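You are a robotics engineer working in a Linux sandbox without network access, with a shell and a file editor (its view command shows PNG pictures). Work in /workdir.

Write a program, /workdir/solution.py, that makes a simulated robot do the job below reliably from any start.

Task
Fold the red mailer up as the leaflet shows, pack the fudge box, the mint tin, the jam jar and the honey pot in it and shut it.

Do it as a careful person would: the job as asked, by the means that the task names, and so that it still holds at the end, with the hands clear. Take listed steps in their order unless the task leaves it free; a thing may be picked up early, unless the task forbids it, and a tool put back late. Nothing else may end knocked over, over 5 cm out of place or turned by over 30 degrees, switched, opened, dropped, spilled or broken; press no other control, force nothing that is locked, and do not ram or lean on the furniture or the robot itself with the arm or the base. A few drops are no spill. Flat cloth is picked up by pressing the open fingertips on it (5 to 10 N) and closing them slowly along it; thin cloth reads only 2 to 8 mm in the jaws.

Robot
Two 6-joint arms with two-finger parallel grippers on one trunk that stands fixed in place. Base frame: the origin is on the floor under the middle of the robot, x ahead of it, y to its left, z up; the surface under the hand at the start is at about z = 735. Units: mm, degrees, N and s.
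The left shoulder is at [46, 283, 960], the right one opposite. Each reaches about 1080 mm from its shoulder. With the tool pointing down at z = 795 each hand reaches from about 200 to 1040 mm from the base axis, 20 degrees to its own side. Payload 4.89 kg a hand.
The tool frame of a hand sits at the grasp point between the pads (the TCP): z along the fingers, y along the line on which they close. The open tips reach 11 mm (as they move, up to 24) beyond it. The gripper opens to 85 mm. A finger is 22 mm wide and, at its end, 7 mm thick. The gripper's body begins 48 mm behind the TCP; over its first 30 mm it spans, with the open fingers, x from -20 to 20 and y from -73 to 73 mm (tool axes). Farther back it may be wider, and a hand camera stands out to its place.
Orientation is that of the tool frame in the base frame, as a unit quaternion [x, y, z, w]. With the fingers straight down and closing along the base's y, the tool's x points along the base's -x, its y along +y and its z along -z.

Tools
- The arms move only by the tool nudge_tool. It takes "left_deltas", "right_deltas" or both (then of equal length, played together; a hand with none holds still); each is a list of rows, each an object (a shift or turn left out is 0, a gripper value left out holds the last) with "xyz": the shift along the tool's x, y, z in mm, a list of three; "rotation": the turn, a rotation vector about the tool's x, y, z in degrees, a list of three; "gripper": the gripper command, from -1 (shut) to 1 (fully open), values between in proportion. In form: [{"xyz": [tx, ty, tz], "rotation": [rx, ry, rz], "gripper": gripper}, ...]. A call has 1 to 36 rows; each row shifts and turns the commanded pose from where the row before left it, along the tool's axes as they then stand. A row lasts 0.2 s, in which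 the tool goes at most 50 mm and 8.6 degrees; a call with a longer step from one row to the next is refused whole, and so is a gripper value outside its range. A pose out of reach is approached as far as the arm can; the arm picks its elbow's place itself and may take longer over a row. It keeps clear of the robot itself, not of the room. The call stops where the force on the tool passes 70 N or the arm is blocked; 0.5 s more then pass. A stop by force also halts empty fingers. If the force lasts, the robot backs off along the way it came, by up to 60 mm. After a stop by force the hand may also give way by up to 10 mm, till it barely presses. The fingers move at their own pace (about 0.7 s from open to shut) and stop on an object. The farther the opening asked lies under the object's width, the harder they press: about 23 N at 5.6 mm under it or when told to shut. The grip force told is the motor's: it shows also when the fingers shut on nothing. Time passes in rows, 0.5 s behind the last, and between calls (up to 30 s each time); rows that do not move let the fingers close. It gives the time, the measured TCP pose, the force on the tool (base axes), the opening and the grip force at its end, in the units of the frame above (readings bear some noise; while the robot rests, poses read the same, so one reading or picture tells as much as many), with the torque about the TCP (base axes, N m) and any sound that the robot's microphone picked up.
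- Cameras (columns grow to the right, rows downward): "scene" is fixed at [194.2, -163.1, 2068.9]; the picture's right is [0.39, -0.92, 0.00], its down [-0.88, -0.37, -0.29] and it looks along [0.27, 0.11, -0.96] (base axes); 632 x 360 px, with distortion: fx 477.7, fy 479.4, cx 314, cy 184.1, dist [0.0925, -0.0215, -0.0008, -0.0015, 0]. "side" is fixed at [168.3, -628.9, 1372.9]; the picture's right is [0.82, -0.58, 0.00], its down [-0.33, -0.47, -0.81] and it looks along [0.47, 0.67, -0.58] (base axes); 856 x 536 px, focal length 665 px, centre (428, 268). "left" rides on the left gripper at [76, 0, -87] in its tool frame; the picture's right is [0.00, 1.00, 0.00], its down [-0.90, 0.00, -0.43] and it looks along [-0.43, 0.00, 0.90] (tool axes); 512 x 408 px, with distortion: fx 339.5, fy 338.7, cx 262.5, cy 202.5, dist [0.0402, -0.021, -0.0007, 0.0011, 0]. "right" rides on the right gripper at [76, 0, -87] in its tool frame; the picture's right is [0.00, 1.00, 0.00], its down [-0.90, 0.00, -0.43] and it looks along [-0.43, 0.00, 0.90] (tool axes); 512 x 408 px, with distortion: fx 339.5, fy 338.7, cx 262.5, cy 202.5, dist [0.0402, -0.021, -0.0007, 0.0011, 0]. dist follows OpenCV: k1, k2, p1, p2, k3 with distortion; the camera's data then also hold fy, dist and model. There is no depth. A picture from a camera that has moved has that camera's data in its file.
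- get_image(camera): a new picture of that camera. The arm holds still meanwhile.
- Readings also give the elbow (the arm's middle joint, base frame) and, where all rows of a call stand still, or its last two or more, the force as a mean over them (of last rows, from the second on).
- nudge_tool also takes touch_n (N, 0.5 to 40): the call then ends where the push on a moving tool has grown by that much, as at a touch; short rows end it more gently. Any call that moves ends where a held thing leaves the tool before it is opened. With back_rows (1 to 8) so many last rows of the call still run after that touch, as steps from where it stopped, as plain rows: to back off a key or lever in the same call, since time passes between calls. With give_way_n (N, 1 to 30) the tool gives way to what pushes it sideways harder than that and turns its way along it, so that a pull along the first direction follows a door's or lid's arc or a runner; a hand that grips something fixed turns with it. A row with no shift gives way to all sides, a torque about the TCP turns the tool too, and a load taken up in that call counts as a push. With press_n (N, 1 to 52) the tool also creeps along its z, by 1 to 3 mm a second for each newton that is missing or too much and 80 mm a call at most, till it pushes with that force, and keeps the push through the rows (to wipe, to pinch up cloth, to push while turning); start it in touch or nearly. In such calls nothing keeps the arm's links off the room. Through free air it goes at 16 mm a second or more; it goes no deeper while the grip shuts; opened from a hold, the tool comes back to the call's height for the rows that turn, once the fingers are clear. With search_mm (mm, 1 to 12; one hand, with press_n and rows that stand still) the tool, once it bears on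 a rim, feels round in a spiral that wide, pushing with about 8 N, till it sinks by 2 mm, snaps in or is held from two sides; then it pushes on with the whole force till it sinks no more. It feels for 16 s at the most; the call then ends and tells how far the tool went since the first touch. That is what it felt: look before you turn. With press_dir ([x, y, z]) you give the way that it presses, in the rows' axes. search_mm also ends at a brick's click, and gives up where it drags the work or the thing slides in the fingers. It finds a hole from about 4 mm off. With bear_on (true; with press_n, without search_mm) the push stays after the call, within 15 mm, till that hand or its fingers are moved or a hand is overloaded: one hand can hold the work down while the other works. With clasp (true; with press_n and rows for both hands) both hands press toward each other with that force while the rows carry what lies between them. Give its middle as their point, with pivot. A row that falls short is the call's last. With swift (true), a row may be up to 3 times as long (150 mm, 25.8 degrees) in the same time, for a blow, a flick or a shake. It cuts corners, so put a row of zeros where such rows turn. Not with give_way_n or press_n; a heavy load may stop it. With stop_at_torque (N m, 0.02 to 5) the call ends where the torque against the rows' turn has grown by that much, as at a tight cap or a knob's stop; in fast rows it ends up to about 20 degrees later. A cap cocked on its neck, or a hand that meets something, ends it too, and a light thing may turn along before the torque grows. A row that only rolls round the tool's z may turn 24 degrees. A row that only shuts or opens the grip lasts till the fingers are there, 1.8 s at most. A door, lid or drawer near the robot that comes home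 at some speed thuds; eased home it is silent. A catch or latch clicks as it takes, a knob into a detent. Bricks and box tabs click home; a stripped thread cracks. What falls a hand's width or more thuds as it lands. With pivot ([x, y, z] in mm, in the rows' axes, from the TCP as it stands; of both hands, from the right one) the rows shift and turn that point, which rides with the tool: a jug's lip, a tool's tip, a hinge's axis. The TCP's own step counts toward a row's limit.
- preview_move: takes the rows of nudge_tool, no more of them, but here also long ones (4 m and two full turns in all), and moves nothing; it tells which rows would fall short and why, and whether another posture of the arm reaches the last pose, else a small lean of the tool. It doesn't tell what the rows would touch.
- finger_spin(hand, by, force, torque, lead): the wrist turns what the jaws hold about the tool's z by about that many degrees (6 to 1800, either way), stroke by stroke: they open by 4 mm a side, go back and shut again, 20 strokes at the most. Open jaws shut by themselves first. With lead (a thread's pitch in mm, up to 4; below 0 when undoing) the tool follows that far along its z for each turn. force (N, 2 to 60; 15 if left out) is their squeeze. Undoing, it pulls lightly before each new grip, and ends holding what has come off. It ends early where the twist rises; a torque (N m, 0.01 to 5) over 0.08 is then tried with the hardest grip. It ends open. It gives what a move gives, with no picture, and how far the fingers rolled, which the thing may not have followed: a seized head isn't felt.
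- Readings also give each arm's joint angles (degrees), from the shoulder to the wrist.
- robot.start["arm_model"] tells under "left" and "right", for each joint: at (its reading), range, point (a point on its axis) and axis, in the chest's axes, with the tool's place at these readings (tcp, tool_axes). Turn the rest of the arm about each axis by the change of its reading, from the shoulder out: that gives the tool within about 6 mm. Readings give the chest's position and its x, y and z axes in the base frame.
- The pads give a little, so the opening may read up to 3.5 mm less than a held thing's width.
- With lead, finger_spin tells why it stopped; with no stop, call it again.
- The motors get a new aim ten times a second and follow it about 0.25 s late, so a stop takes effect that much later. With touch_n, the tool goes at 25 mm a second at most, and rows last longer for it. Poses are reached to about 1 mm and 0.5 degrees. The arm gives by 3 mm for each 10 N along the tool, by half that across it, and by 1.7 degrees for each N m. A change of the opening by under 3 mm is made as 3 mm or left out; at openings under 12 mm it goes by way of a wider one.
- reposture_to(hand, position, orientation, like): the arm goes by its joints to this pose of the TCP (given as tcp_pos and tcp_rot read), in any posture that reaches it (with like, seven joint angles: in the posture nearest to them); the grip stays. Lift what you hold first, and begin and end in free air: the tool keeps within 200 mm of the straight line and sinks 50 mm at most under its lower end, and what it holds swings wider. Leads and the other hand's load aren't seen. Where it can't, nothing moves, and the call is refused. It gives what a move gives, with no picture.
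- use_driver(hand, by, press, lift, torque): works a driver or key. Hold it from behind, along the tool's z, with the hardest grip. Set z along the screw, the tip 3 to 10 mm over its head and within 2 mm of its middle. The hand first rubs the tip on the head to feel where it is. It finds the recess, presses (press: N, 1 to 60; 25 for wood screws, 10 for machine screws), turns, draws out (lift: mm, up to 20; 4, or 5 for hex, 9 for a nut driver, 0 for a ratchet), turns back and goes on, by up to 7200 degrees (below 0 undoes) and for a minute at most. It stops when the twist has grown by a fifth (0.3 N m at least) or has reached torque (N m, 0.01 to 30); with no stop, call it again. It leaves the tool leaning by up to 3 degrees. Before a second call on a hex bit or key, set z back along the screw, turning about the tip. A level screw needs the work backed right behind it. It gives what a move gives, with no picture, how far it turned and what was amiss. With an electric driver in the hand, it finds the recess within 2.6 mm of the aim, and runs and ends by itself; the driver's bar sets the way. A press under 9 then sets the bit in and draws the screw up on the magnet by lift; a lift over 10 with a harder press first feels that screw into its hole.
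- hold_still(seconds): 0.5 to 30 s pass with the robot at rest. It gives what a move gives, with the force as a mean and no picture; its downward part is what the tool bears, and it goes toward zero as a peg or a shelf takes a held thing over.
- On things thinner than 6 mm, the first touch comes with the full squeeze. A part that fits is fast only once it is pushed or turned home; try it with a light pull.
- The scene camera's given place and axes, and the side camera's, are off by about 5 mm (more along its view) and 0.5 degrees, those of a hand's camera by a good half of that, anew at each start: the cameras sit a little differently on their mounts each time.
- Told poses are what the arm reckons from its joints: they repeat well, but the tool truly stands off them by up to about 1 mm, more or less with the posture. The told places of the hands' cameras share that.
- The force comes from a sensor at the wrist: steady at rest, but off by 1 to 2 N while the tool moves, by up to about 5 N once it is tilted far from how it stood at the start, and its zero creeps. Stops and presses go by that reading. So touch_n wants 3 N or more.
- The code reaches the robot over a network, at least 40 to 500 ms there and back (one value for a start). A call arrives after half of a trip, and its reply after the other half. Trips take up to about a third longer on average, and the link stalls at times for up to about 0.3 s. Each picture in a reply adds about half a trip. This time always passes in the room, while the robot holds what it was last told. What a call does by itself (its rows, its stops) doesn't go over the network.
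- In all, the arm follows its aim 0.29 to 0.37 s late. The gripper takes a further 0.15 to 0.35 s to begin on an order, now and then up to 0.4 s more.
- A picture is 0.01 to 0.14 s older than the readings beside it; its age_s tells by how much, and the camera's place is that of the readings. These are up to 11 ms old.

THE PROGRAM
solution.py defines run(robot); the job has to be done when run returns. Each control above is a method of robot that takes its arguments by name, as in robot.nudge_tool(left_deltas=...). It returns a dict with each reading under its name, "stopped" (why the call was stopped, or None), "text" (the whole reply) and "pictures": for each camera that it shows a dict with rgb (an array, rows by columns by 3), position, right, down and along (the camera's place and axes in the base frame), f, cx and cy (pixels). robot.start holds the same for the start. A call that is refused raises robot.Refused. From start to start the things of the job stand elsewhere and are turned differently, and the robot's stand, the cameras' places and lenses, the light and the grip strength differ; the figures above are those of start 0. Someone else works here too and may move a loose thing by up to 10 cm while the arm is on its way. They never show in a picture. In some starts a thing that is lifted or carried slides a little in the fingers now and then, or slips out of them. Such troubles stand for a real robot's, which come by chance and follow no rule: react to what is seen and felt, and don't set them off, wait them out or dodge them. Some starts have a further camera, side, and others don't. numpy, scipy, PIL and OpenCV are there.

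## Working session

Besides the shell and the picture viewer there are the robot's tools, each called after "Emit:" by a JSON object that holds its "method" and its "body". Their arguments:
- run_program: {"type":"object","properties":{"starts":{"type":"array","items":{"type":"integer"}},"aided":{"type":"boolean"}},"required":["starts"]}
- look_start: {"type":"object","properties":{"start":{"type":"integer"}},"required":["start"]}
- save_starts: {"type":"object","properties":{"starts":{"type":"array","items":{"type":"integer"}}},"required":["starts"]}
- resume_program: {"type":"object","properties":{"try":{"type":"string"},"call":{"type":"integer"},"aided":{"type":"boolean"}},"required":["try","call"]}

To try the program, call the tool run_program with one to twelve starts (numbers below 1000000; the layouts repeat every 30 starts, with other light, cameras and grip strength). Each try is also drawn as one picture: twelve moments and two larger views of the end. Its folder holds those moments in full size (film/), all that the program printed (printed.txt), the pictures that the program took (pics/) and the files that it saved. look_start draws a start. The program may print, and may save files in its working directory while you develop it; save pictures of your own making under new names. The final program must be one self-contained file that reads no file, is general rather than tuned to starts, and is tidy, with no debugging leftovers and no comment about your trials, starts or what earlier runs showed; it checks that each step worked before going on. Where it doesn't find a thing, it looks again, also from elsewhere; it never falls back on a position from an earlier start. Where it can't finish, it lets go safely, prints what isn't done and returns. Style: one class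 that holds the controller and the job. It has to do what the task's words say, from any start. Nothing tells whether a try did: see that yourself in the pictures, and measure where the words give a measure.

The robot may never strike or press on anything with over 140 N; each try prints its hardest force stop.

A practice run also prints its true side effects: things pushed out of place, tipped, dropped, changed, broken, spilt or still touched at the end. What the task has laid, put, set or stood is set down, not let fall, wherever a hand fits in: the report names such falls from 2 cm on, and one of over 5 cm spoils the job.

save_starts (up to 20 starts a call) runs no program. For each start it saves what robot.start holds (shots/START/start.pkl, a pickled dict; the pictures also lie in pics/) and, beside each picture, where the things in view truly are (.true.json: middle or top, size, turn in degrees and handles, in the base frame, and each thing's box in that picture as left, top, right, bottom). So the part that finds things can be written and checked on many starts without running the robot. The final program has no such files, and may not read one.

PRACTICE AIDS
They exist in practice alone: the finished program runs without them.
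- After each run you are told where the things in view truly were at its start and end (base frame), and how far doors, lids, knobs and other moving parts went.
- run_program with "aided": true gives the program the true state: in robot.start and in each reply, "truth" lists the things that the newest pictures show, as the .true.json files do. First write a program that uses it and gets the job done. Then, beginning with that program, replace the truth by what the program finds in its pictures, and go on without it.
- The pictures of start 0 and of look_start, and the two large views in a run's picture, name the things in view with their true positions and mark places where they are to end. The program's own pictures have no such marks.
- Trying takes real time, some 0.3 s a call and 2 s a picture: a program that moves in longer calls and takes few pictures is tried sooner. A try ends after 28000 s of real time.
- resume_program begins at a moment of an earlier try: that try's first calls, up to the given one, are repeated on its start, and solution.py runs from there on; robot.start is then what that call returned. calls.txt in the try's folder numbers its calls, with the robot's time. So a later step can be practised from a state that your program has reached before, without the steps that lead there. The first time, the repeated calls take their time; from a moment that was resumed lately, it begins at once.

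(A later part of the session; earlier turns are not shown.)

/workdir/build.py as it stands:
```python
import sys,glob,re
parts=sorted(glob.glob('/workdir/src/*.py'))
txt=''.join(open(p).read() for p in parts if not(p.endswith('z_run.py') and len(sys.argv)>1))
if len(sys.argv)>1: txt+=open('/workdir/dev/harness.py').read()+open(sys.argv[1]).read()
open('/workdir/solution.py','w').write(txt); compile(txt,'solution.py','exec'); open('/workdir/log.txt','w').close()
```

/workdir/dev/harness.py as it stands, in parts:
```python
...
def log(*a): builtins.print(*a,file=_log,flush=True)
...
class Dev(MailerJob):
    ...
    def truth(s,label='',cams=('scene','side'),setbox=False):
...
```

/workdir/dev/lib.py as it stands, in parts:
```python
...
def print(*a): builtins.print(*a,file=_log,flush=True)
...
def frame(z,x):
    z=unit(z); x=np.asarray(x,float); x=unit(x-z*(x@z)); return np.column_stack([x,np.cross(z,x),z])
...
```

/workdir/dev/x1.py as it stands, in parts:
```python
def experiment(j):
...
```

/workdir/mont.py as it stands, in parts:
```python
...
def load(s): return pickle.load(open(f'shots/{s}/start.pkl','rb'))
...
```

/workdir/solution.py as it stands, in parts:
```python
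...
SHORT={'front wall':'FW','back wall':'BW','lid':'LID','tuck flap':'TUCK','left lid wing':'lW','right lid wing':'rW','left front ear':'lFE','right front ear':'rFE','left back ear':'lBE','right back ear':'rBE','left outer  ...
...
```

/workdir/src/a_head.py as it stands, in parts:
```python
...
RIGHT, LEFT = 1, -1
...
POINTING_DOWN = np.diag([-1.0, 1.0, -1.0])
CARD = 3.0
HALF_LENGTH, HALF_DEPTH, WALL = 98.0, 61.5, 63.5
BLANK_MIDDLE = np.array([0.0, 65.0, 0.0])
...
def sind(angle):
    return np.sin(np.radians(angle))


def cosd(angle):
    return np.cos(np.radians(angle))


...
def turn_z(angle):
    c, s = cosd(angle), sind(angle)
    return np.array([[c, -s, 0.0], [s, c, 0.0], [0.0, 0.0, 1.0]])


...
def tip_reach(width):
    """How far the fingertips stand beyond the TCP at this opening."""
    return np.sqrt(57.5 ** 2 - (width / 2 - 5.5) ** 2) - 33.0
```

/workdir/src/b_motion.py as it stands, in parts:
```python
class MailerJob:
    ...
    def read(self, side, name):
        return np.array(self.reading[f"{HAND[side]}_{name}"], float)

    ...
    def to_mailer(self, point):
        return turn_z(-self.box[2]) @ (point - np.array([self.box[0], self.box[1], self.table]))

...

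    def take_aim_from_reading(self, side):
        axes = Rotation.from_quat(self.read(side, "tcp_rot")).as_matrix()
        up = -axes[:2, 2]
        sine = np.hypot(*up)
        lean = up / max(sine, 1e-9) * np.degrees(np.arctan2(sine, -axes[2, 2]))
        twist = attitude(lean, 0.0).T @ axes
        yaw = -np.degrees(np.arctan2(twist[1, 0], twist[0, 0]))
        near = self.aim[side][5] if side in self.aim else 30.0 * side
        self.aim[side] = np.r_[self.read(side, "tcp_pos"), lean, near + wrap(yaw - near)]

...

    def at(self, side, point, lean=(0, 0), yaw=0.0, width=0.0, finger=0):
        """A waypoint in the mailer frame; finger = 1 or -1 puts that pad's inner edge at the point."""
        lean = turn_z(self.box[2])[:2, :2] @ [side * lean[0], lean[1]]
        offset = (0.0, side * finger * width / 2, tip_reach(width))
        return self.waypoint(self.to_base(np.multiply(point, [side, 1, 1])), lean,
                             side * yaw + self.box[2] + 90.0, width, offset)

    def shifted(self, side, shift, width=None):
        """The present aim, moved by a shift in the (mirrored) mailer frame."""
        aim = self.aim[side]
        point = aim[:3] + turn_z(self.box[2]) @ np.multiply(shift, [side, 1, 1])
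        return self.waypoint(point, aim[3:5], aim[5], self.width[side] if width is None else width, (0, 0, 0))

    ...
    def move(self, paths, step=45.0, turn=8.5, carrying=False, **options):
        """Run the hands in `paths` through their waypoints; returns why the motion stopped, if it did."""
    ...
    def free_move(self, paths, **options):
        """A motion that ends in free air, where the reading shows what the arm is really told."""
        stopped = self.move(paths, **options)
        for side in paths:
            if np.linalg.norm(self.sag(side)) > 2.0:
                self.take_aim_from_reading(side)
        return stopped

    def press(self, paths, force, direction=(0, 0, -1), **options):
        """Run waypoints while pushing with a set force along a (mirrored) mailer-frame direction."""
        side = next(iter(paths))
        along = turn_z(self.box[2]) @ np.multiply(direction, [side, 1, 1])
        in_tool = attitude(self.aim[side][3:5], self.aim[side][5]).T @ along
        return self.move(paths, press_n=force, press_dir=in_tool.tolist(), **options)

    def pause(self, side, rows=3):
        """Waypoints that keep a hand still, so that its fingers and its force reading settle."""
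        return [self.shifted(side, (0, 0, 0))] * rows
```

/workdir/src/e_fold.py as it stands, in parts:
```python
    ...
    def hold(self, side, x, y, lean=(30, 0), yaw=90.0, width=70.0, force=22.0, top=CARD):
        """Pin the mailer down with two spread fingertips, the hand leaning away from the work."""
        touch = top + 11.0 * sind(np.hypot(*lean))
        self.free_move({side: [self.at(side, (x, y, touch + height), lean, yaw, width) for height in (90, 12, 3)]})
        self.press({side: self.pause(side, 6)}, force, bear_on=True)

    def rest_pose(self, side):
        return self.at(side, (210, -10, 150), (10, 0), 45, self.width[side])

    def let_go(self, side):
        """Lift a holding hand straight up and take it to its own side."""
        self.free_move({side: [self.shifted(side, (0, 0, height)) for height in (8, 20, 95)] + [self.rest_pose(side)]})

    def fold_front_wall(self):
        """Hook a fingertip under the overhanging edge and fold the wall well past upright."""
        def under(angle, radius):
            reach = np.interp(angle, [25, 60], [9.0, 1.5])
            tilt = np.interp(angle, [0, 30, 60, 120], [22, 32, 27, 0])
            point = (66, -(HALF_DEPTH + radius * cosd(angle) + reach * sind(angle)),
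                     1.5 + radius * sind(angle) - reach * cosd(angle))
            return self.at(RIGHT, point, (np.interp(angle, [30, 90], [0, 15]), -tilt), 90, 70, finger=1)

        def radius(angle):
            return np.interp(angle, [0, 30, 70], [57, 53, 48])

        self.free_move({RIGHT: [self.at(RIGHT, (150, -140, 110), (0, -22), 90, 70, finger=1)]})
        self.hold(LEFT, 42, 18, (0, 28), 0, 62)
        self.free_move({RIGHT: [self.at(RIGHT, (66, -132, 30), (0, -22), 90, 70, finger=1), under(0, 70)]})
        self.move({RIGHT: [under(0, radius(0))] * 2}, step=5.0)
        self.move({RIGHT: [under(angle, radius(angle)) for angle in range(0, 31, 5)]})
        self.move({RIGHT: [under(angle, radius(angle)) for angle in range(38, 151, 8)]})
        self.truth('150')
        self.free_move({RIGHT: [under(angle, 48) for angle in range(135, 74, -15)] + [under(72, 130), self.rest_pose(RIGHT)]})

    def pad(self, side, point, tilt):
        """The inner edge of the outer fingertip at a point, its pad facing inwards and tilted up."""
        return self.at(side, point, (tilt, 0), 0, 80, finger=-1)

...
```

View /workdir/mosaic_clean.png

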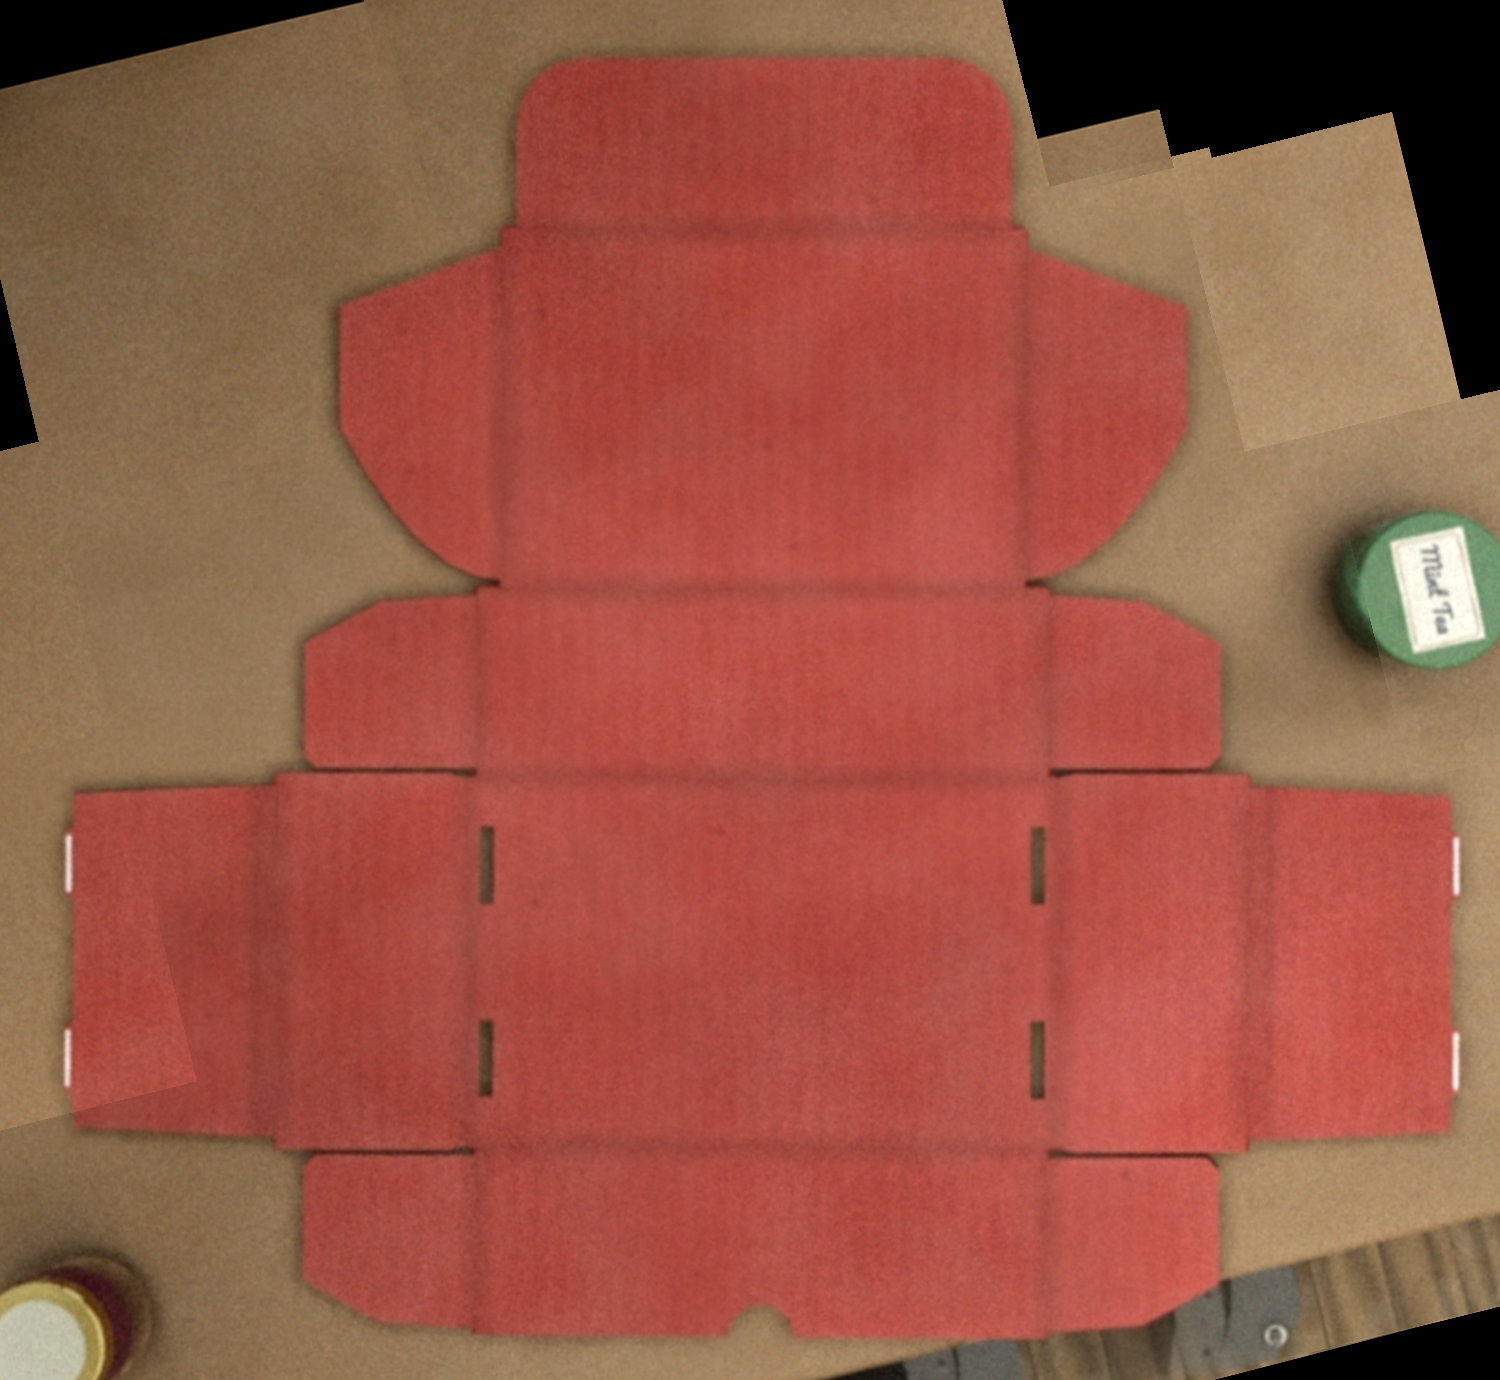

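View /workdir/runs/024_start23/film.png

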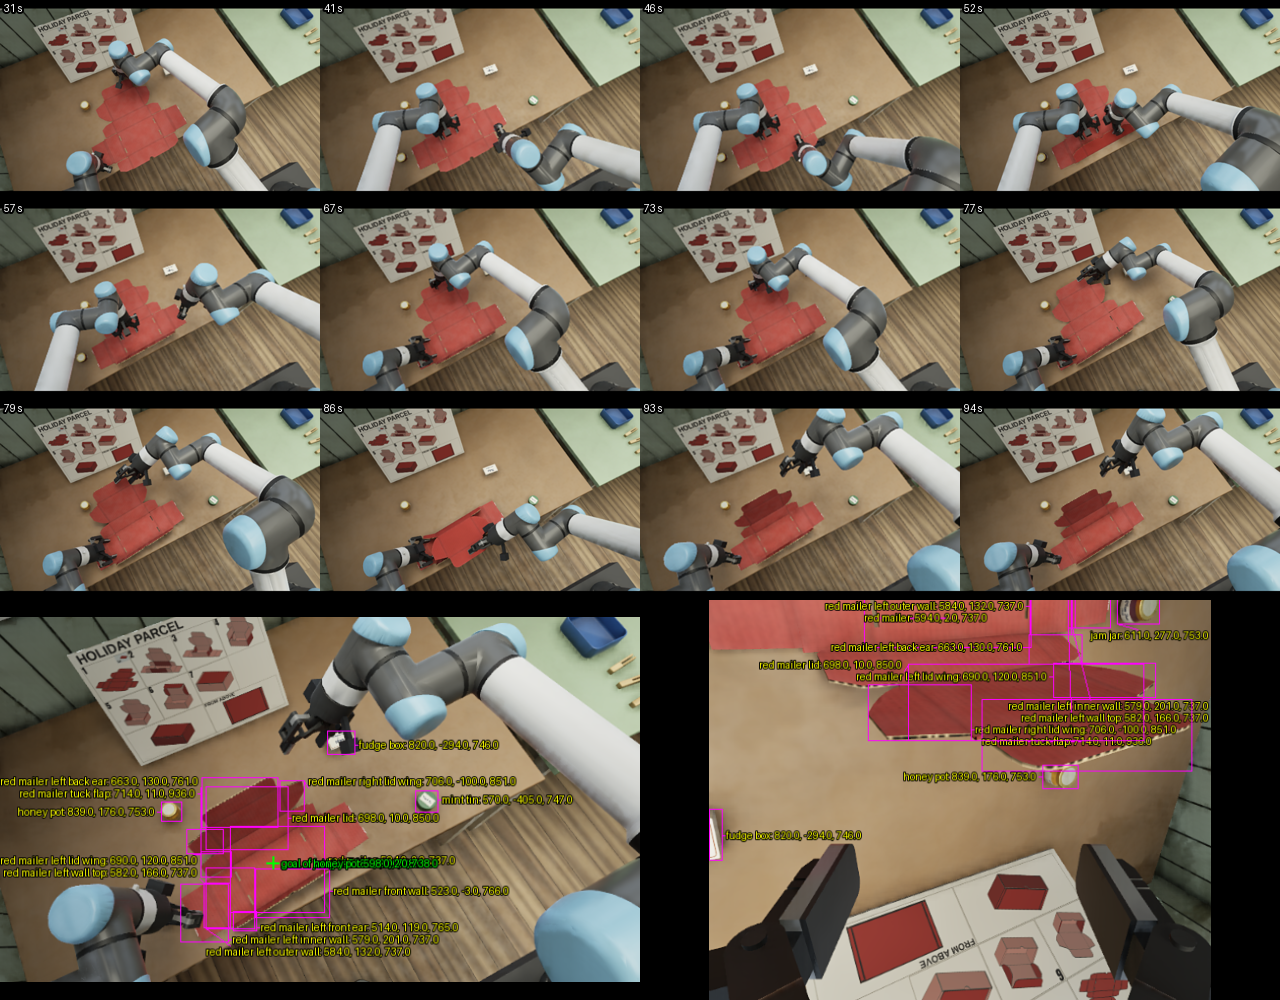

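```bash
cd /workdir && cat dev/x1.py; cat runs/024_start23/printed.txt | tail -40; ls runs/024_start23/pics; python3 -c "
import json
print(json.dumps(json.load(open('start0/pics/000_scene.true.json')) if __import__('os').path.exists('start0/pics/000_scene.true.json') else json.load(open(__import__('glob').glob('shots/23/pics/*scene.true.json')[0])))[:3500])"
```

```text
def experiment(j):
    j.edge=478
    j.truth('start',('scene',),setbox=True)
    j.fold_front_wall()
    j.let_go(LEFT)
    j.truth('rel',setbox=True)
    j.fold_back_wall()
    j.let_go(LEFT)
    j.truth('rel',setbox=True)
037_scene.json
037_scene.png
048_scene.json
048_scene.png
049_side.json
049_side.png
054_scene.json
054_scene.png
055_side.json
055_side.png
064_scene.json
064_scene.png
066_scene.json
066_scene.png
068_scene.json
068_scene.png
069_side.json
069_side.png
071_scene.json
071_scene.png
072_side.json
072_side.png
074_scene.json
074_scene.png
075_side.json
075_side.png
080_scene.json
080_scene.png
081_side.json
081_side.png
{"time_s": 0.0, "things": [{"name": "red mailer", "centre": [612.0, -38.0, 736.0], "size": [196.0, 123.0, 3.0], "yaw": -102.0, "tilt": 0, "foot_top_z": [735.0, 738.0], "box": [242, 200, 330, 269]}, {"name": "fudge box", "centre": [820.0, -294.0, 746.0], "size": [70.0, 42.0, 22.0], "yaw": 84.0, "tilt": 0, "foot_top_z": [735.0, 757.0], "box": [321, 109, 351, 135]}, {"name": "red mailer inside", "top": [616.0, -39.0, 738.0], "size": [152.0, 96.0], "yaw": -102.0}, {"name": "mint tin", "centre": [570.0, -405.0, 747.0], "size": [49.0, 49.0, 24.0], "yaw": -159.0, "tilt": 0, "foot_top_z": [735.0, 759.0], "box": [410, 171, 432, 192]}, {"name": "jam jar", "centre": [611.0, 277.0, 753.0], "size": [42.0, 42.0, 36.0], "yaw": 24.0, "tilt": 0, "foot_top_z": [735.0, 771.0], "box": [151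, 284, 174, 305]}, {"name": "honey pot", "centre": [839.0, 176.0, 753.0], "size": [42.0, 42.0, 36.0], "yaw": 43.0, "tilt": 0, "foot_top_z": [735.0, 771.0], "box": [159, 182, 179, 201]}, {"name": "red mailer left inner wall", "centre": [653.0, 157.0, 736.0], "handles": [[658.0, 180.0, 736.0]], "moves": "turns", "axis": [0.98, -0.21, 0.0], "pivot": [647.0, 126.0, 736.0], "now": 0.0, "shut_open": [90.0, 0.0], "box": [189, 229, 224, 281]}, {"name": "red mailer left wall top", "centre": [646.0, 123.0, 736.0], "moves": "turns", "axis": [0.98, -0.21, 0.0], "pivot": [645.0, 120.0, 736.0], "now": 0.0, "shut_open": [90.0, 0.0], "box": [214, 228, 226, 275]}, {"name": "red mailer left front ear", "centre": [548.0, 101.0, 736.0], "handles": [[556.0, 122.0, 736.0]], "moves": "turns", "axis": [0.98, -0.21, 0.0], "pivot": [540.0, 75.0, 736.0], "now": -0.0, "shut_open": [90.0, 0.0], "box": [231, 269, 259, 296]}, {"name": "red mailer left outer wall", "centre": [639.0, 89.0, 736.0], "moves": "turns", "axis": [0.98, -0.21, 0.0], "pivot": [632.0, 58.0, 736.0], "now": 0.0, "shut_open": [90.0, 0.0], "box": [216, 220, 252, 276]}, {"name": "red mailer right inner wall", "centre": [570.0, -233.0, 736.0], "handles": [[565.0, -255.0, 736.0]], "moves": "turns", "axis": [-0.98, 0.21, 0.0], "pivot": [576.0, -202.0, 736.0], "now": 0.0, "shut_open": [90.0, 0.0], "box": [344, 190, 380, 239]}, {"name": "red mailer right wall top", "centre": [577.0, -199.0, 736.0], "moves": "turns", "axis": [-0.98, 0.21, 0.0], "pivot": [578.0, -196.0, 736.0], "now": 0.0, "shut_open": [90.0, 0.0], "box": [341, 195, 357, 238]}, {"name": "red mailer right outer wall", "centre": [584.0, -165.0, 736.0], "moves": "turns", "axis": [-0.98, 0.21, 0.0], "pivot": [591.0, -134.0, 736.0], "now": 0.0, "shut_open": [90.0, 0.0], "box": [317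, 194, 355, 247]}, {"name": "red mailer left back ear", "centre": [727.0, 63.0, 736.0], "handles": [[728.0, 85.0, 736.0]], "moves": "turns", "axis": [0.98, -0.21, 0.0], "pivot": [723.0, 35.0, 736.0], "now": 0.0, "shut_open": [90.0, 0.0], "box": [217, 197, 243, 224]}, {"name": "red mailer right back ear", "centre": [676.0, -177.0, 736.0], "handles": [[667.0, -197.0, 736.0]], "moves": "turns", "axis": [-0.98, 0.21, 0.0], "pivot": [683.0, -150.0, 736.0], "now": 0.0, "shut_open": [90.0, 0.0], "box": [309, 177, 337, 199]}, {"name": "red mailer right front ear", "centre": [496.0, -138.0, 736.0], "handles": [[496.0, -161.0, 736.0]], "moves": "turns", "axis": [-0.98, 0.21, 0.0], "pivot": [500.0, -111.0, 736.0], "now": -0.0, "shut_open": [90.0, 0.0], "box": [329, 243, 356, 271]}]}
```

```bash
cd /workdir && python3 - <<'E'
import re
p='src/b_motion.py'; s=open(p).read()
s=s.replace('''    def at(self, side, point, lean=(0, 0), yaw=0.0, width=0.0, finger=0):
        """A waypoint in the mailer frame; finger = 1 or -1 puts that pad's inner edge at the point."""
        lean = turn_z(self.box[2])[:2, :2] @ [side * lean[0], lean[1]]
        offset = (0.0, side * finger * width / 2, tip_reach(width))
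''','''    def at(self, side, point, lean=(0, 0), yaw=0.0, width=0.0, finger=0, back=0.0):
        """A waypoint in the mailer frame; finger = 1 or -1 puts that fingertip, `back` behind its pad, at the point."""
        lean = turn_z(self.box[2])[:2, :2] @ [side * lean[0], lean[1]]
        offset = (0.0, side * finger * (width / 2 + back), tip_reach(width))
''')
s=s.replace('''    def take_aim_from_reading(self, side):''','''    def tip(self, side):
        """Where the point between the fingertips is, in the (mirrored) mailer frame."""
        reach = Rotation.from_quat(self.read(side, "tcp_rot")).apply([0.0, 0.0, tip_reach(self.width[side])])
        return self.to_mailer(self.read(side, "tcp_pos") + reach) * [side, 1, 1]

    def take_aim_from_reading(self, side):''')
s=s.replace('''    def pause(self, side, rows=3):''','''    def wait(self, seconds):
        self.reading.update(self.robot.hold_still(seconds=seconds))

    def pause(self, side, rows=3):''')
open(p,'w').write(s)
p='src/a_head.py'; s=open(p).read()
s=s.replace("CARD = 3.0\n","CARD, FINGER = 3.0, 7.5\n"); open(p,'w').write(s)
p='src/e_fold.py'; s=open(p).read()
s=s[:s.index('    def pad(self')]
s=s.replace("        self.truth('150')\n","        self.wait(6.0)\n")
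s+='''    def raise_edge(self, side, x, y, radius, yaw):
        """Push the shut fingers against a flat flap's outer edge and swing it up about its crease.

        Returns where the crease lies in x.
        """
        def against(point):
            return self.at(side, point, (0, 0), yaw, 0, 1 if yaw == 0 else -1, FINGER)

        self.free_move({side: [against((x + 7, y, height)) for height in (90, 15, 3)]})
        self.press({side: self.pause(side, 5)}, 4.0)
        self.move({side: [self.shifted(side, (0, 0, 0.8)), self.shifted(side, (-4, 0, 0.8))]})
        self.press({side: self.pause(side, 7)}, 6.0, (-1, 0, 0))
        start = self.tip(side) - [FINGER, 0, 0]
        log('edge',start)
        crease = start[0] - radius
        self.move({side: [against((crease + radius * cosd(angle), y, start[2] + radius * sind(angle)))
                          for angle in range(4, 41, 4)]})
        self.move({side: [against((crease + radius * cosd(70) + 2, y, 0.62 * radius))]}, step=6.0)
        return crease

    def fold_back_wall(self):
        """Bend up a wing to get a finger under the lid, then fold the back wall well past upright by the lid."""
        radius = 133.0

        def behind(angle, x):
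            lean = (np.interp(angle, [20, 70, 140], [48, 35, 25]), np.interp(angle, [5, 60, 100, 140], [0, 30, 30, 5]))
            point = (x, HALF_DEPTH + radius * cosd(angle) + 10 * sind(angle), radius * sind(angle) - 10 * cosd(angle))
            return self.at(RIGHT, point, lean, 180)

        self.hold(LEFT, 20, 190, (30, 0))
        self.raise_edge(RIGHT, 141, HALF_DEPTH + radius, 54, 180)
        self.wait(2.0)
        self.truth('wing',('scene',))
        self.free_move({RIGHT: [self.shifted(RIGHT, (45, 0, 0)), behind(14, 165), behind(8, 160)]})
        self.free_move({LEFT: [self.shifted(LEFT, (0, 0, height)) for height in (8, 20, 95)]})
        self.hold(LEFT, 45, 0, (35, 0), 90, 50, force=28)
        self.truth('wing rel',('scene',))
        self.move({RIGHT: [behind(8, 125), behind(8, 112), behind(14, 106), behind(22, 98), behind(32, 85), behind(42, 72)]}, step=8.0)
        self.truth('42',('scene',))
        self.move({RIGHT: [behind(angle, 55) for angle in range(50, 81, 6)]})
        self.truth('80',('scene',))
        self.free_move({RIGHT: [behind(angle, 55) for angle in range(70, 29, -10)]})
        self.free_move({LEFT: [self.shifted(LEFT, (0, 0, height)) for height in (8, 20, 95)]})
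        self.hold(LEFT, 195, -5, (30, 0), 90, 70)
        self.truth('rel',('scene',))
        self.move({RIGHT: [behind(angle, 40) for angle in range(40, 141, 10)]})
        self.truth('140',('scene',))
        self.move({RIGHT: [behind(148, 40)]*3})
        self.wait(6.0)
        self.truth('148')
        self.free_move({RIGHT: [behind(angle, 40) for angle in range(140, 59, -10)] + [behind(55, 220)]})
'''
open(p,'w').write(s)
open('dev/x1.py','w').write('''def experiment(j):
    j.edge=478
    j.truth('start',('scene',),setbox=True)
    j.fold_front_wall()
    j.let_go(LEFT)
    j.truth('rel',setbox=True)
    j.fold_back_wall()
    j.let_go(LEFT)
    j.truth('rel',setbox=True)
''')
E
python3 build.py dev/x1.py
```

```text
(no output)
```

Emit:
{"method": "resume_program", "body": {"try": "019_start23", "call": 30, "aided": true}}

```text
start 23: the program ran to its end; ended at 91 s after 25 calls; force stops 0; side effects: gift box lid is still touched; picture: runs/026_start23/film.png
truly, at the start (base frame, mm): red mailer middle [612.0, -38.0, 736.0], turned -102.0 degrees; fudge box middle [820.0, -294.0, 746.0], turned 84.0 degrees; red mailer inside top [616.0, -39.0, 738.0], turned -102.0 degrees; mint tin middle [570.0, -405.0, 747.0], turned -159.0 degrees; jam jar middle [611.0, 277.0, 753.0], turned 24.0 degrees; honey pot middle [839.0, 176.0, 753.0], turned 43.0 degrees; red mailer left inner wall middle [653.0, 157.0, 736.0], turned to 0.0 degrees (shut 90.0, open 0.0); red mailer left wall top middle [646.0, 123.0, 736.0], turned to 0.0 degrees (shut 90.0, open 0.0); red mailer left front ear middle [548.0, 101.0, 736.0], turned to -0.0 degrees (shut 90.0, open 0.0); red mailer left outer wall middle [639.0, 89.0, 736.0], turned to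 0.0 degrees (shut 90.0, open 0.0); red mailer right inner wall middle [570.0, -233.0, 736.0], turned to 0.0 degrees (shut 90.0, open 0.0); red mailer right wall top middle [577.0, -199.0, 736.0], turned to 0.0 degrees (shut 90.0, open 0.0); red mailer right outer wall middle [584.0, -165.0, 736.0], turned to 0.0 degrees (shut 90.0, open 0.0); red mailer left back ear middle [727.0, 63.0, 736.0], turned to 0.0 degrees (shut 90.0, open 0.0); red mailer right back ear middle [676.0, -177.0, 736.0], turned to 0.0 degrees (shut 90.0, open 0.0); red mailer right front ear middle [496.0, -138.0, 736.0], turned to -0.0 degrees (shut 90.0, open 0.0)
truly, at the end (base frame, mm): red mailer middle [587.0, -2.0, 737.0], turned -88.0 degrees; fudge box middle [820.0, -294.0, 746.0], turned 84.0 degrees; red mailer inside top [591.0, -2.0, 738.0], turned -88.0 degrees; mint tin middle [570.0, -405.0, 747.0], turned -159.0 degrees; jam jar middle [611.0, 277.0, 753.0], turned 24.0 degrees; honey pot middle [839.0, 176.0, 753.0], turned 43.0 degrees; red mailer lid middle [772.0, 4.0, 736.0], turned to 0.1 degrees (shut 90.0, open 0.0); red mailer right lid wing middle [776.0, -103.0, 748.0], turned to 30.0 degrees (shut 90.0, open 0.0); red mailer left lid wing middle [769.0, 115.0, 737.0], turned to 0.2 degrees (shut 90.0, open 0.0); red mailer tuck flap middle [859.0, 7.0, 737.0], turned to 0.3 degrees (shut 90.0, open 0.0); red mailer back wall middle [680.0, 1.0, 737.0], turned to -0.1 degrees (shut 90.0, open 0.0); red mailer right back ear middle [683.0, -121.0, 737.0], turned to 0.2 degrees (shut 90.0, open 0.0); red mailer left back ear middle [675.0, 124.0, 737.0], turned to 0.1 degrees (shut 90.0, open 0.0); red mailer right wall top middle [593.0, -166.0, 737.0], turned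 to 0.0 degrees (shut 90.0, open 0.0); red mailer right outer wall middle [591.0, -132.0, 737.0], turned to 0.0 degrees (shut 90.0, open 0.0); red mailer right inner wall middle [594.0, -201.0, 737.0], turned to 0.0 degrees (shut 90.0, open 0.0)
truly, parts that move: red mailer left inner wall turns from 90 (shut) to 0 (open) degrees: 0 at the start, 0 to 0 on the way, 0 at the end; red mailer left wall top turns from 90 (shut) to 0 (open) degrees: 0 at the start, 0 to 0 on the way, -0 at the end; red mailer left front ear turns from 90 (shut) to 0 (open) degrees: -0 at the start, -14.6 to -0 on the way, -0.7 at the end; red mailer left outer wall turns from 90 (shut) to 0 (open) degrees: 0 at the start, 0 to 0.3 on the way, 0.1 at the end; red mailer right inner wall turns from 90 (shut) to 0 (open) degrees: 0 at the start, 0 to 0 on the way, 0 at the end; red mailer right wall top turns from 90 (shut) to 0 (open) degrees: 0 at the start, 0 to 0 on the way, 0 at the end; red mailer right outer wall turns from 90 (shut) to 0 (open) degrees: 0 at the start, 0 to 0 on the way, 0 at the end; red mailer left back ear turns from 90 (shut) to 0 (open) degrees: 0 at the start, 0 to 0.1 on the way, 0.1 at the end
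```

```bash
cd /workdir && cat log.txt
```

```text
----------- 08:17:03
== start [584.0, -1.0, 737.0] -90.0 tilt 0 
t37.9 R tip[148.4 -107.4 124. ] e[-1.6 0.2 0.7] F[-1.  0.4 -0.7] w70.4 
t41.0 L tip[41.7 18.4 12.1] e[-0.2 0.3 0.9] F[-0.5 -0. -0.8] w62.3 
t43.0 L tip[41.5 18.1 6.6] e[-0. 0. 0.] F[1.8 -6. 21.9] w63.5 
t44.5 R tip[63.8 -99.  6.8] e[-2.3 0.1 1.1] F[-1.  0. -0.2] w70.4 
t46.0 R tip[66.7 -87.1  5.2] e[0.8 -0.9 -0.6] F[-0.7 -3.3 -0.5] w70.7 
t48.2 R tip[67.4 -82.4 39. ] e[1.4 -0.6 -0.9] F[1.3 -3.8 -4.3] w70.7 
!! hand clearance 34 at row 11/15
t51.9 R tip[66. 13.3 31.5] e[-0. -0.8 4.1] F[-1.5 -6.7 10.3] w71.9 
!! hand clearance 34 at row 0/15
t62.3 R tip[211.7 -9.1 149.3] e[1.8 0.9 -0.8] F[-0.6 -0.1 -0.3] w70.4 
t66.2 L tip[210.5 -9.9 150.1] e[0.6 0.1 0. ] F[-0.6 0.1 -0.7] w62.3 
== rel [587.0, -2.0, 737.0] -88.0 tilt 0 FW=83
t69.6 L tip[19.6 189.6 11.5] e[-0.5 -0.4 -0.1] F[-0.  1.1 -0.8] w70.4 
t71.6 L tip[19.9 190.2  6.6] e[-0. 0. 0.] F[-1.2 -3.2 22.3] w72.5 
!! joints right [  10.4   52.4    0.    71.   123.3   89.7 -171.6]
t76.5 R tip[154.5 193.9  2.6] e[-0.8 -0.6 -0.4] F[0.2 0.2 0. ] w0.0 
!! joints right [  10.4   52.6    0.    71.1  123.7   89.8 -171.6]
t78.3 R tip[154.5 194.4 -0.3] e[0. 0. 0.] F[0. 0.3 4.4] w0.0 
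!! joints right [  10.7   52.8    0.    70.8  123.5   89.9 -171.2]
t79.4 R tip[150.8 194.1 -0.2] e[0.3 -0.4 -0.7] F[1.3 -0.8 3.3] w0.0 
!! joints right [  10.9   52.9    0.    70.5  123.3   90.1 -170.9]
t81.5 R tip[148.5 194.3 -0.3] e[0. 0. 0.] F[5.8 -0.5 3.5] w0.0 
edge [141.  194.3  -0.3]
!! joints right [  11.8   50.9    0.    68.7  119.5   90.  -170.1]
t84.3 R tip[136.5 194.4 33.2] e[0.6 -0. -1.2] F[4.8 0.1 0.7] w0.0 
!! joints right [  13.2   51.2    0.    66.6  117.7   90.6 -168.6]
t85.8 R tip[120.1 195.4 43.7] e[4.9 0.8 10.2] F[17.4 -5.1 22.8] w0.0 
== wing [587.0, -2.0, 737.0] -88.0 tilt 0 rW=59
Traceback (most recent call last):
  File "solution.py", line 376, in run
    try: experiment(j)
         ~~~~~~~~~~^^^
  File "solution.py", line 385, in experiment
    j.fold_back_wall()
    ~~~~~~~~~~~~~~~~^^
  File "solution.py", line 304, in fold_back_wall
    self.free_move({RIGHT: [self.shifted(RIGHT, (45, 0, 0)), behind(14, 165), behind(8, 160)]})
    ~~~~~~~~~~~~~~^^^^^^^^^^^^^^^^^^^^^^^^^^^^^^^^^^^^^^^^^^^^^^^^^^^^^^^^^^^^^^^^^^^^^^^^^^^^^
  File "solution.py", line 181, in free_move
    stopped = self.move(paths, **options)
  File "solution.py", line 347, in move
    r=super().move(paths,**k)
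  File "solution.py", line 176, in move
    raise Trouble(stopped)
<run_path>.Trouble: the right hand fell short of its aim

real 71
```

```bash
cd /workdir && python3 -c "
import pickle,json
d=pickle.load(open('shots/23/start.pkl','rb'))
print(d.keys()); print(d['arm_model']['right']); 
for s in range(30):
    d=pickle.load(open(f'shots/{s}/start.pkl','rb')); print(s,d['chest position'],d['chest axes'][0], end=' | ')
"
```

```text
dict_keys(['stopped', 'text', 't', 'left_tcp_pos', 'left_tcp_rot', 'left_contact_force', 'left_torque', 'left_grip_width', 'left_finger_force', 'left_joint angles', 'left_elbow', 'right_tcp_pos', 'right_tcp_rot', 'right_contact_force', 'right_torque', 'right_grip_width', 'right_finger_force', 'right_joint angles', 'right_elbow', 'chest position', 'chest axes', 'pictures', 'arm_model'])
{'at': [-4.12, 7.72, 0.0, 102.46, 110.18, 90.03, -4.1], 'range': [[-170.0, 170.0], [-95.0, 112.0], [0.0, 0.0], [2.0, 164.0], [-66.0, 273.0], [-170.0, 170.0], [-175.0, 175.0]], 'point': [[60.0, -420.0, 0.0], [69.9, -282.4, 0.0], [69.9, -282.4, 0.0], [117.4, -417.1, 421.1], [484.4, -443.6, 285.9], [493.6, -316.9, 285.9], [593.3, -324.1, 186.0]], 'axis': [[0.0, 0.0, 1.0], [0.0719, 0.9974, 0.0], [0.0, 0.0, 0.0], [0.0719, 0.9974, 0.0], [-0.0719, -0.9974, 0.0], [-0.9974, 0.0719, -0.0001], [0.0001, -0.0006, -1.0]], 'slides': [False, False, False, False, False, False, False], 'tcp': [593.3, -324.2, 43.9], 'tool_axes': [[-1.0, 0.0004, -0.0001], [0.0004, 1.0, -0.0006], [0.0001, -0.0006, -1.0]]}
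0 [0.0, 0.1, 960.1] [1.0, 0.0004, 0.0] | 1 [-0.1, -0.1, 960.1] [1.0, 0.0, 0.0] | 2 [-0.1, -0.1, 959.8] [1.0, 0.0, 0.0] | 3 [-0.1, 0.1, 959.9] [1.0, 0.0004, 0.0] | 4 [0.1, 0.2, 960.0] [1.0, 0.0, 0.0] | 5 [-0.0, 0.0, 959.9] [1.0, 0.0, 0.0] | 6 [-0.0, -0.0, 959.9] [1.0, 0.0, 0.0] | 7 [-0.0, 0.0, 960.1] [1.0, 0.0, 0.0] | 8 [0.0, 0.1, 959.9] [1.0, 0.0, 0.0] | 9 [0.0, -0.2, 959.9] [1.0, 0.0, 0.0] | 10 [-0.1, 0.2, 959.9] [1.0, 0.0, 0.0] | 11 [0.0, -0.2, 960.0] [1.0, 0.0004, 0.0] | 12 [-0.1, 0.1, 959.9] [1.0, 0.0004, 0.0] | 13 [-0.0, -0.1, 960.0] [1.0, 0.0004, 0.0] | 14 [0.1, 0.0, 959.9] [1.0, 0.0, 0.0] | 15 [0.2, 0.0, 959.8] [1.0, 0.0, 0.0] | 16 [0.0, -0.0, 960.2] [1.0, 0.0, 0.0] | 17 [-0.1, -0.0, 959.9] [1.0, 0.0, 0.0] | 18 [0.2, -0.1, 960.0] [1.0, 0.0, 0.0] | 19 [0.1, -0.1, 960.1] [1.0, 0.0, 0.0] | 20 [0.0, -0.2, 960.1] [1.0, 0.0, 0.0] | 21 [-0.0, 0.1, 960.0] [1.0, 0.0004, 0.0] | 22 [-0.2, -0.1, 960.0] [1.0, 0.0004, 0.0] | 23 [-0.0, -0.0, 959.9] [1.0, 0.0004, 0.0] | 24 [0.1, -0.1, 960.1] [1.0, 0.0004, 0.0] | 25 [0.1, 0.1, 959.9] [1.0, 0.0004, 0.0] | 26 [0.1, 0.0, 960.1] [1.0, 0.0, 0.0] | 27 [0.0, 0.0, 960.0] [1.0, 0.0, 0.0] | 28 [0.1, 0.1, 960.0] [1.0, 0.0, 0.0] | 29 [-0.1, 0.1, 959.9] [1.0, 0.0, 0.0] | 
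```

```bash
cd /workdir && cat > dev/fake.py <<'E'
"""Kinematic stand-in: python3 dev/fake.py expfile edge...  (reports joint margins, reach, clearances per call)"""
import pickle,sys,numpy as np,traceback,inspect
from scipy.spatial.transform import Rotation as Rot
START=pickle.load(open('/workdir/shots/23/start.pkl','rb'))
CH=np.array([0,0,960.])
def rod(a,t):
    K=np.array([[0,-a[2],a[1]],[a[2],0,-a[0]],[-a[1],a[0],0]]); return np.eye(3)+np.sin(t)*K+(1-np.cos(t))*K@K
class Arm:
    def __init__(s,m):
        s.m={k:np.array(v,float) for k,v in m.items()}; s.q=s.m['at'].copy(); s.J=[0,1,3,4,5,6]
    def fk(s,q):
        R=np.eye(3); t=np.zeros(3); P=[];A=[]
        for i in s.J:
            p,a=s.m['point'][i],s.m['axis'][i]; P.append(R@p+t+CH); A.append(R@a)
            Q=rod(a/np.linalg.norm(a),np.radians(q[i]-s.m['at'][i])); t=R@(p-Q@p)+t; R=R@Q
        return R@s.m['tcp']+t+CH, R@s.m['tool_axes'].T, np.array(P),np.array(A)
    def ik(s,p,R):
        q=s.q.copy()
        for it in range(40):
            p0,R0,P,A=s.fk(q); e=np.r_[p-p0,200*Rot.from_matrix(R@R0.T).as_rotvec()]
            if np.abs(e).max()<0.05: break
            Jm=np.vstack([np.cross(A,p0-P).T,200*A.T]); d=np.degrees(Jm.T@np.linalg.solve(Jm@Jm.T+25*np.eye(6),e))
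            q[s.J]+=d*min(1,15/np.abs(d).max()); q[3]=max(q[3],2)
        s.q=q; return np.abs(e).max()
    def balls(s,w):
        p,R,P,A=s.fk(s.q); B=[]
        def seg(a,b,r): B.extend([*(a+(b-a)*u),r] for u in np.linspace(0,1,int(np.linalg.norm(b-a)/30)+2))
        off=A[1]*np.dot(P[1]-P[0],A[1])
        seg(P[1],P[2]+off-A[1]*np.dot(P[2]-P[0],A[1]),58); seg(P[2],P[3],42); seg(P[3],P[4],45); seg(P[4],P[5],45); seg(P[5],p-R[:,2]*90,45)
        k=w/2; tr=np.sqrt(57.5**2-(k-5.5)**2)-33
        for x,y,z,r in [(76,0,-87,25),(50,0,-110,22)]+[(0,g*y,z,r) for g in(1,-1) for y,z,r in((k+4,tr-10,10),(k+4,-10,11),(k+18,-30,16),(k*.5+28,-60,18),(25,-55,22))]: B.append([*(p+R@[x,y,z]),r])
        return np.array(B)
class Fake:
    class Refused(Exception): pass
    def __init__(s):
        s.start=dict(START); s.arm={h:Arm(START['arm_model'][h]) for h in('left','right')}; s.r={k:v for k,v in START.items() if k!='pictures'}
        s.pose={h:[np.array(START[h+'_tcp_pos'],float),Rot.from_quat(START[h+'_tcp_rot']).as_matrix(),85.] for h in s.arm}; s.seen=set()
    def nudge_tool(s,**k):
        n=max(len(k.get(h+'_deltas',[])) for h in s.arm); bad={}
        def note(key,v):
            if key not in bad or v<bad[key]: bad[key]=v
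        for i in range(n):
            for h,a in s.arm.items():
                if h+'_deltas' not in k: continue
                row=k[h+'_deltas'][i]; P=s.pose[h]
                assert np.linalg.norm(row['xyz'])<=50 and np.linalg.norm(row['rotation'])<=8.6,row
                P[0]=P[0]+P[1]@row['xyz']; P[1]=P[1]@Rot.from_rotvec(row['rotation'],degrees=True).as_matrix(); P[2]=(row['gripper']+1)*42.5
                e=a.ik(P[0],P[1])
                if e>1: note(h+' SHORT',-e)
                m=np.minimum(a.q-a.m['range'][:,0],a.m['range'][:,1]-a.q)
                for j in a.J:
                    if m[j]<15: note(f'{h} j{j}',m[j])
                if abs(np.sin(np.radians(a.q[5])))<0.35: note(h+' sing',abs(np.sin(np.radians(a.q[5])))*57)
            B={h:a.balls(s.pose[h][2]) for h,a in s.arm.items()}
            c=(np.linalg.norm(B['left'][:,None,:3]-B['right'][None,:,:3],axis=2)-B['left'][:,None,3]-B['right'][None,:,3]).min()
            if c<30: note('arms',c)
            for h,b in B.items():
                if h+'_deltas' not in k: continue
                big=b[b[:,3]>20]; z=(big[:,2]-big[:,3]).min()-735
                if z<15: note(h+' table',z)
                hb=b[-32:]; x=(hb[:,0]-hb[:,3]).min()
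                if x<170: note(h+' trunk x',x)
        s.r['t']+=n*.2+.8
        for h,P in s.pose.items():
            s.r.update({h+'_tcp_pos':P[0].copy(),h+'_tcp_rot':Rot.from_matrix(P[1]).as_quat(),h+'_grip_width':P[2],h+'_joint angles':s.arm[h].q.copy()})
        if bad:
            fr=[f'{f.function}:{f.lineno}' for f in inspect.stack()[1:] if f.function not in('move','free_move','press','run','<module>','experiment')]
            print('  ',fr[:3],{a:round(float(b)) for a,b in bad.items()})
        return dict(s.r,stopped=None,text='',pictures={})
    def hold_still(s,seconds): s.r['t']+=seconds; return dict(s.r,stopped=None,text='')
if __name__=='__main__':
    g={}; exec(compile(open('/workdir/solution.py').read(),'solution.py','exec'),g); g['log']=lambda *a:None
    class J(g['MailerJob']):
        def truth(s,*a,**k): pass
        def relocate(s,*a,**k): pass
    for e in map(float,sys.argv[2:]):
        r=Fake(); j=J(r); j.edge=e; j.box=np.array([e+105,0,-90.]); print('edge',e)
        j.move({d:[j.rest_pose(d)] for d in(1,-1)})
        exec(sys.argv[1],dict(g,j=j)); print('  robot time',round(r.r['t']))
E
python3 - <<'E'
p='/workdir/src/e_fold.py'; s=open(p).read()
s=s[:s.index('    def raise_edge(self')]
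s+='''    def raise_edge(self, side, x, y, radius, angle):
        """Push the shut fingers against a flat flap's outer edge and swing it up, so that it stays ajar."""
        def against(point):
            return self.at(side, point, (0, 0), 0, 0, 1, FINGER)

        self.free_move({side: [against((x + 7, y, height)) for height in (90, 15, 3)]})
        self.press({side: self.pause(side, 5)}, 4.0)
        self.move({side: [self.shifted(side, (0, 0, 0.8)), self.shifted(side, (-4, 0, 0.8))]})
        self.press({side: self.pause(side, 7)}, 6.0, (-1, 0, 0))
        start = self.tip(side) - [FINGER, 0, 0]
        log('edge',start)
        arc = [against(start + [radius * (cosd(part) - 1), 0, radius * sind(part)]) for part in np.linspace(0, angle, 16)]
        self.move({side: arc[1:] + arc[-1:] * 15})
        self.truth('raised',('scene',))
        self.free_move({side: arc[::-2][:4] + [against((x + 15, y, 0.7 * radius))]})

    def lift_off(self, side):
        self.free_move({side: [self.shifted(side, (0, 0, height)) for height in (8, 20, 95)]})

    def fold_back_wall(self):
        """Bend up a wing to get a finger under the lid, then fold the back wall well past upright by the lid."""
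        radius = 133.0

        def behind(angle, x):
            lean = (np.interp(angle, [20, 70, 140], [48, 35, 25]), np.interp(angle, [5, 60, 100, 140], [0, 30, 30, 5]))
            point = (x, HALF_DEPTH + radius * cosd(angle) + 11 * sind(angle), radius * sind(angle) - 11 * cosd(angle))
            return self.at(RIGHT, point, lean, -90)

        self.hold(LEFT, 20, 190, (30, 0))
        self.raise_edge(RIGHT, 141, HALF_DEPTH + radius, 54, 66)
        self.free_move({RIGHT: [behind(16, 175), behind(9, 160)]})
        self.lift_off(LEFT)
        self.hold(LEFT, 45, 0, (35, 0), 90, 50, force=28)
        self.truth('wing rel',('scene',))
        self.move({RIGHT: [behind(9, 125), behind(9, 112), behind(14, 106), behind(22, 98), behind(32, 85), behind(42, 72)]}, step=8.0)
        self.truth('42',('scene',))
        self.move({RIGHT: [behind(angle, 55) for angle in range(50, 81, 6)]})
        self.truth('80',('scene',))
        self.free_move({RIGHT: [behind(angle, 55) for angle in range(70, 29, -10)]})
        self.lift_off(LEFT)
        self.hold(LEFT, 195, -5, (30, 0), 90, 70)
        self.truth('rel',('scene',))
        self.move({RIGHT: [behind(angle, 40) for angle in range(40, 141, 10)]})
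        self.truth('140',('scene',))
        self.move({RIGHT: [behind(146, 40)]*3})
        self.wait(6.0)
        self.truth('146')
        self.free_move({RIGHT: [behind(angle, 40) for angle in range(140, 59, -10)] + [behind(55, 220), self.at(RIGHT,(260,60,170),(10,0),0)]})
'''
open(p,'w').write(s)
E
python3 build.py dev/x1.py; time python3 dev/fake.py "j.fold_front_wall(); j.let_go(LEFT); j.fold_back_wall(); j.let_go(LEFT)" 275 380 490
```

```text
edge 275.0
   [] {'left trunk x': 154, 'right trunk x': 154}
   ['fold_front_wall:262'] {'right trunk x': 57, 'right j3': 12}
   ['fold_front_wall:264'] {'right j3': 14, 'right trunk x': 64}
   ['fold_front_wall:265'] {'right trunk x': 80}
   ['fold_front_wall:266'] {'right trunk x': 60}
   ['fold_front_wall:267'] {'right trunk x': 68}
   ['fold_front_wall:269'] {'right trunk x': 100}
   ['let_go:248'] {'left trunk x': 152}
   ['hold:240', 'fold_back_wall:311'] {'left trunk x': 154, 'left j3': 12}
   ['hold:241', 'fold_back_wall:311'] {'left j3': 12}
   ['let_go:248'] {'left j3': 12, 'left trunk x': 148}
  robot time 99
edge 380.0
   ['fold_front_wall:262'] {'right trunk x': 153}
   ['fold_front_wall:264'] {'right trunk x': 158}
   ['fold_front_wall:266'] {'right trunk x': 153}
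   ['fold_front_wall:267'] {'right trunk x': 162}
  robot time 99
edge 490.0
  robot time 99
real	0m1.816s
user	0m1.810s
sys	0m0.087s
```

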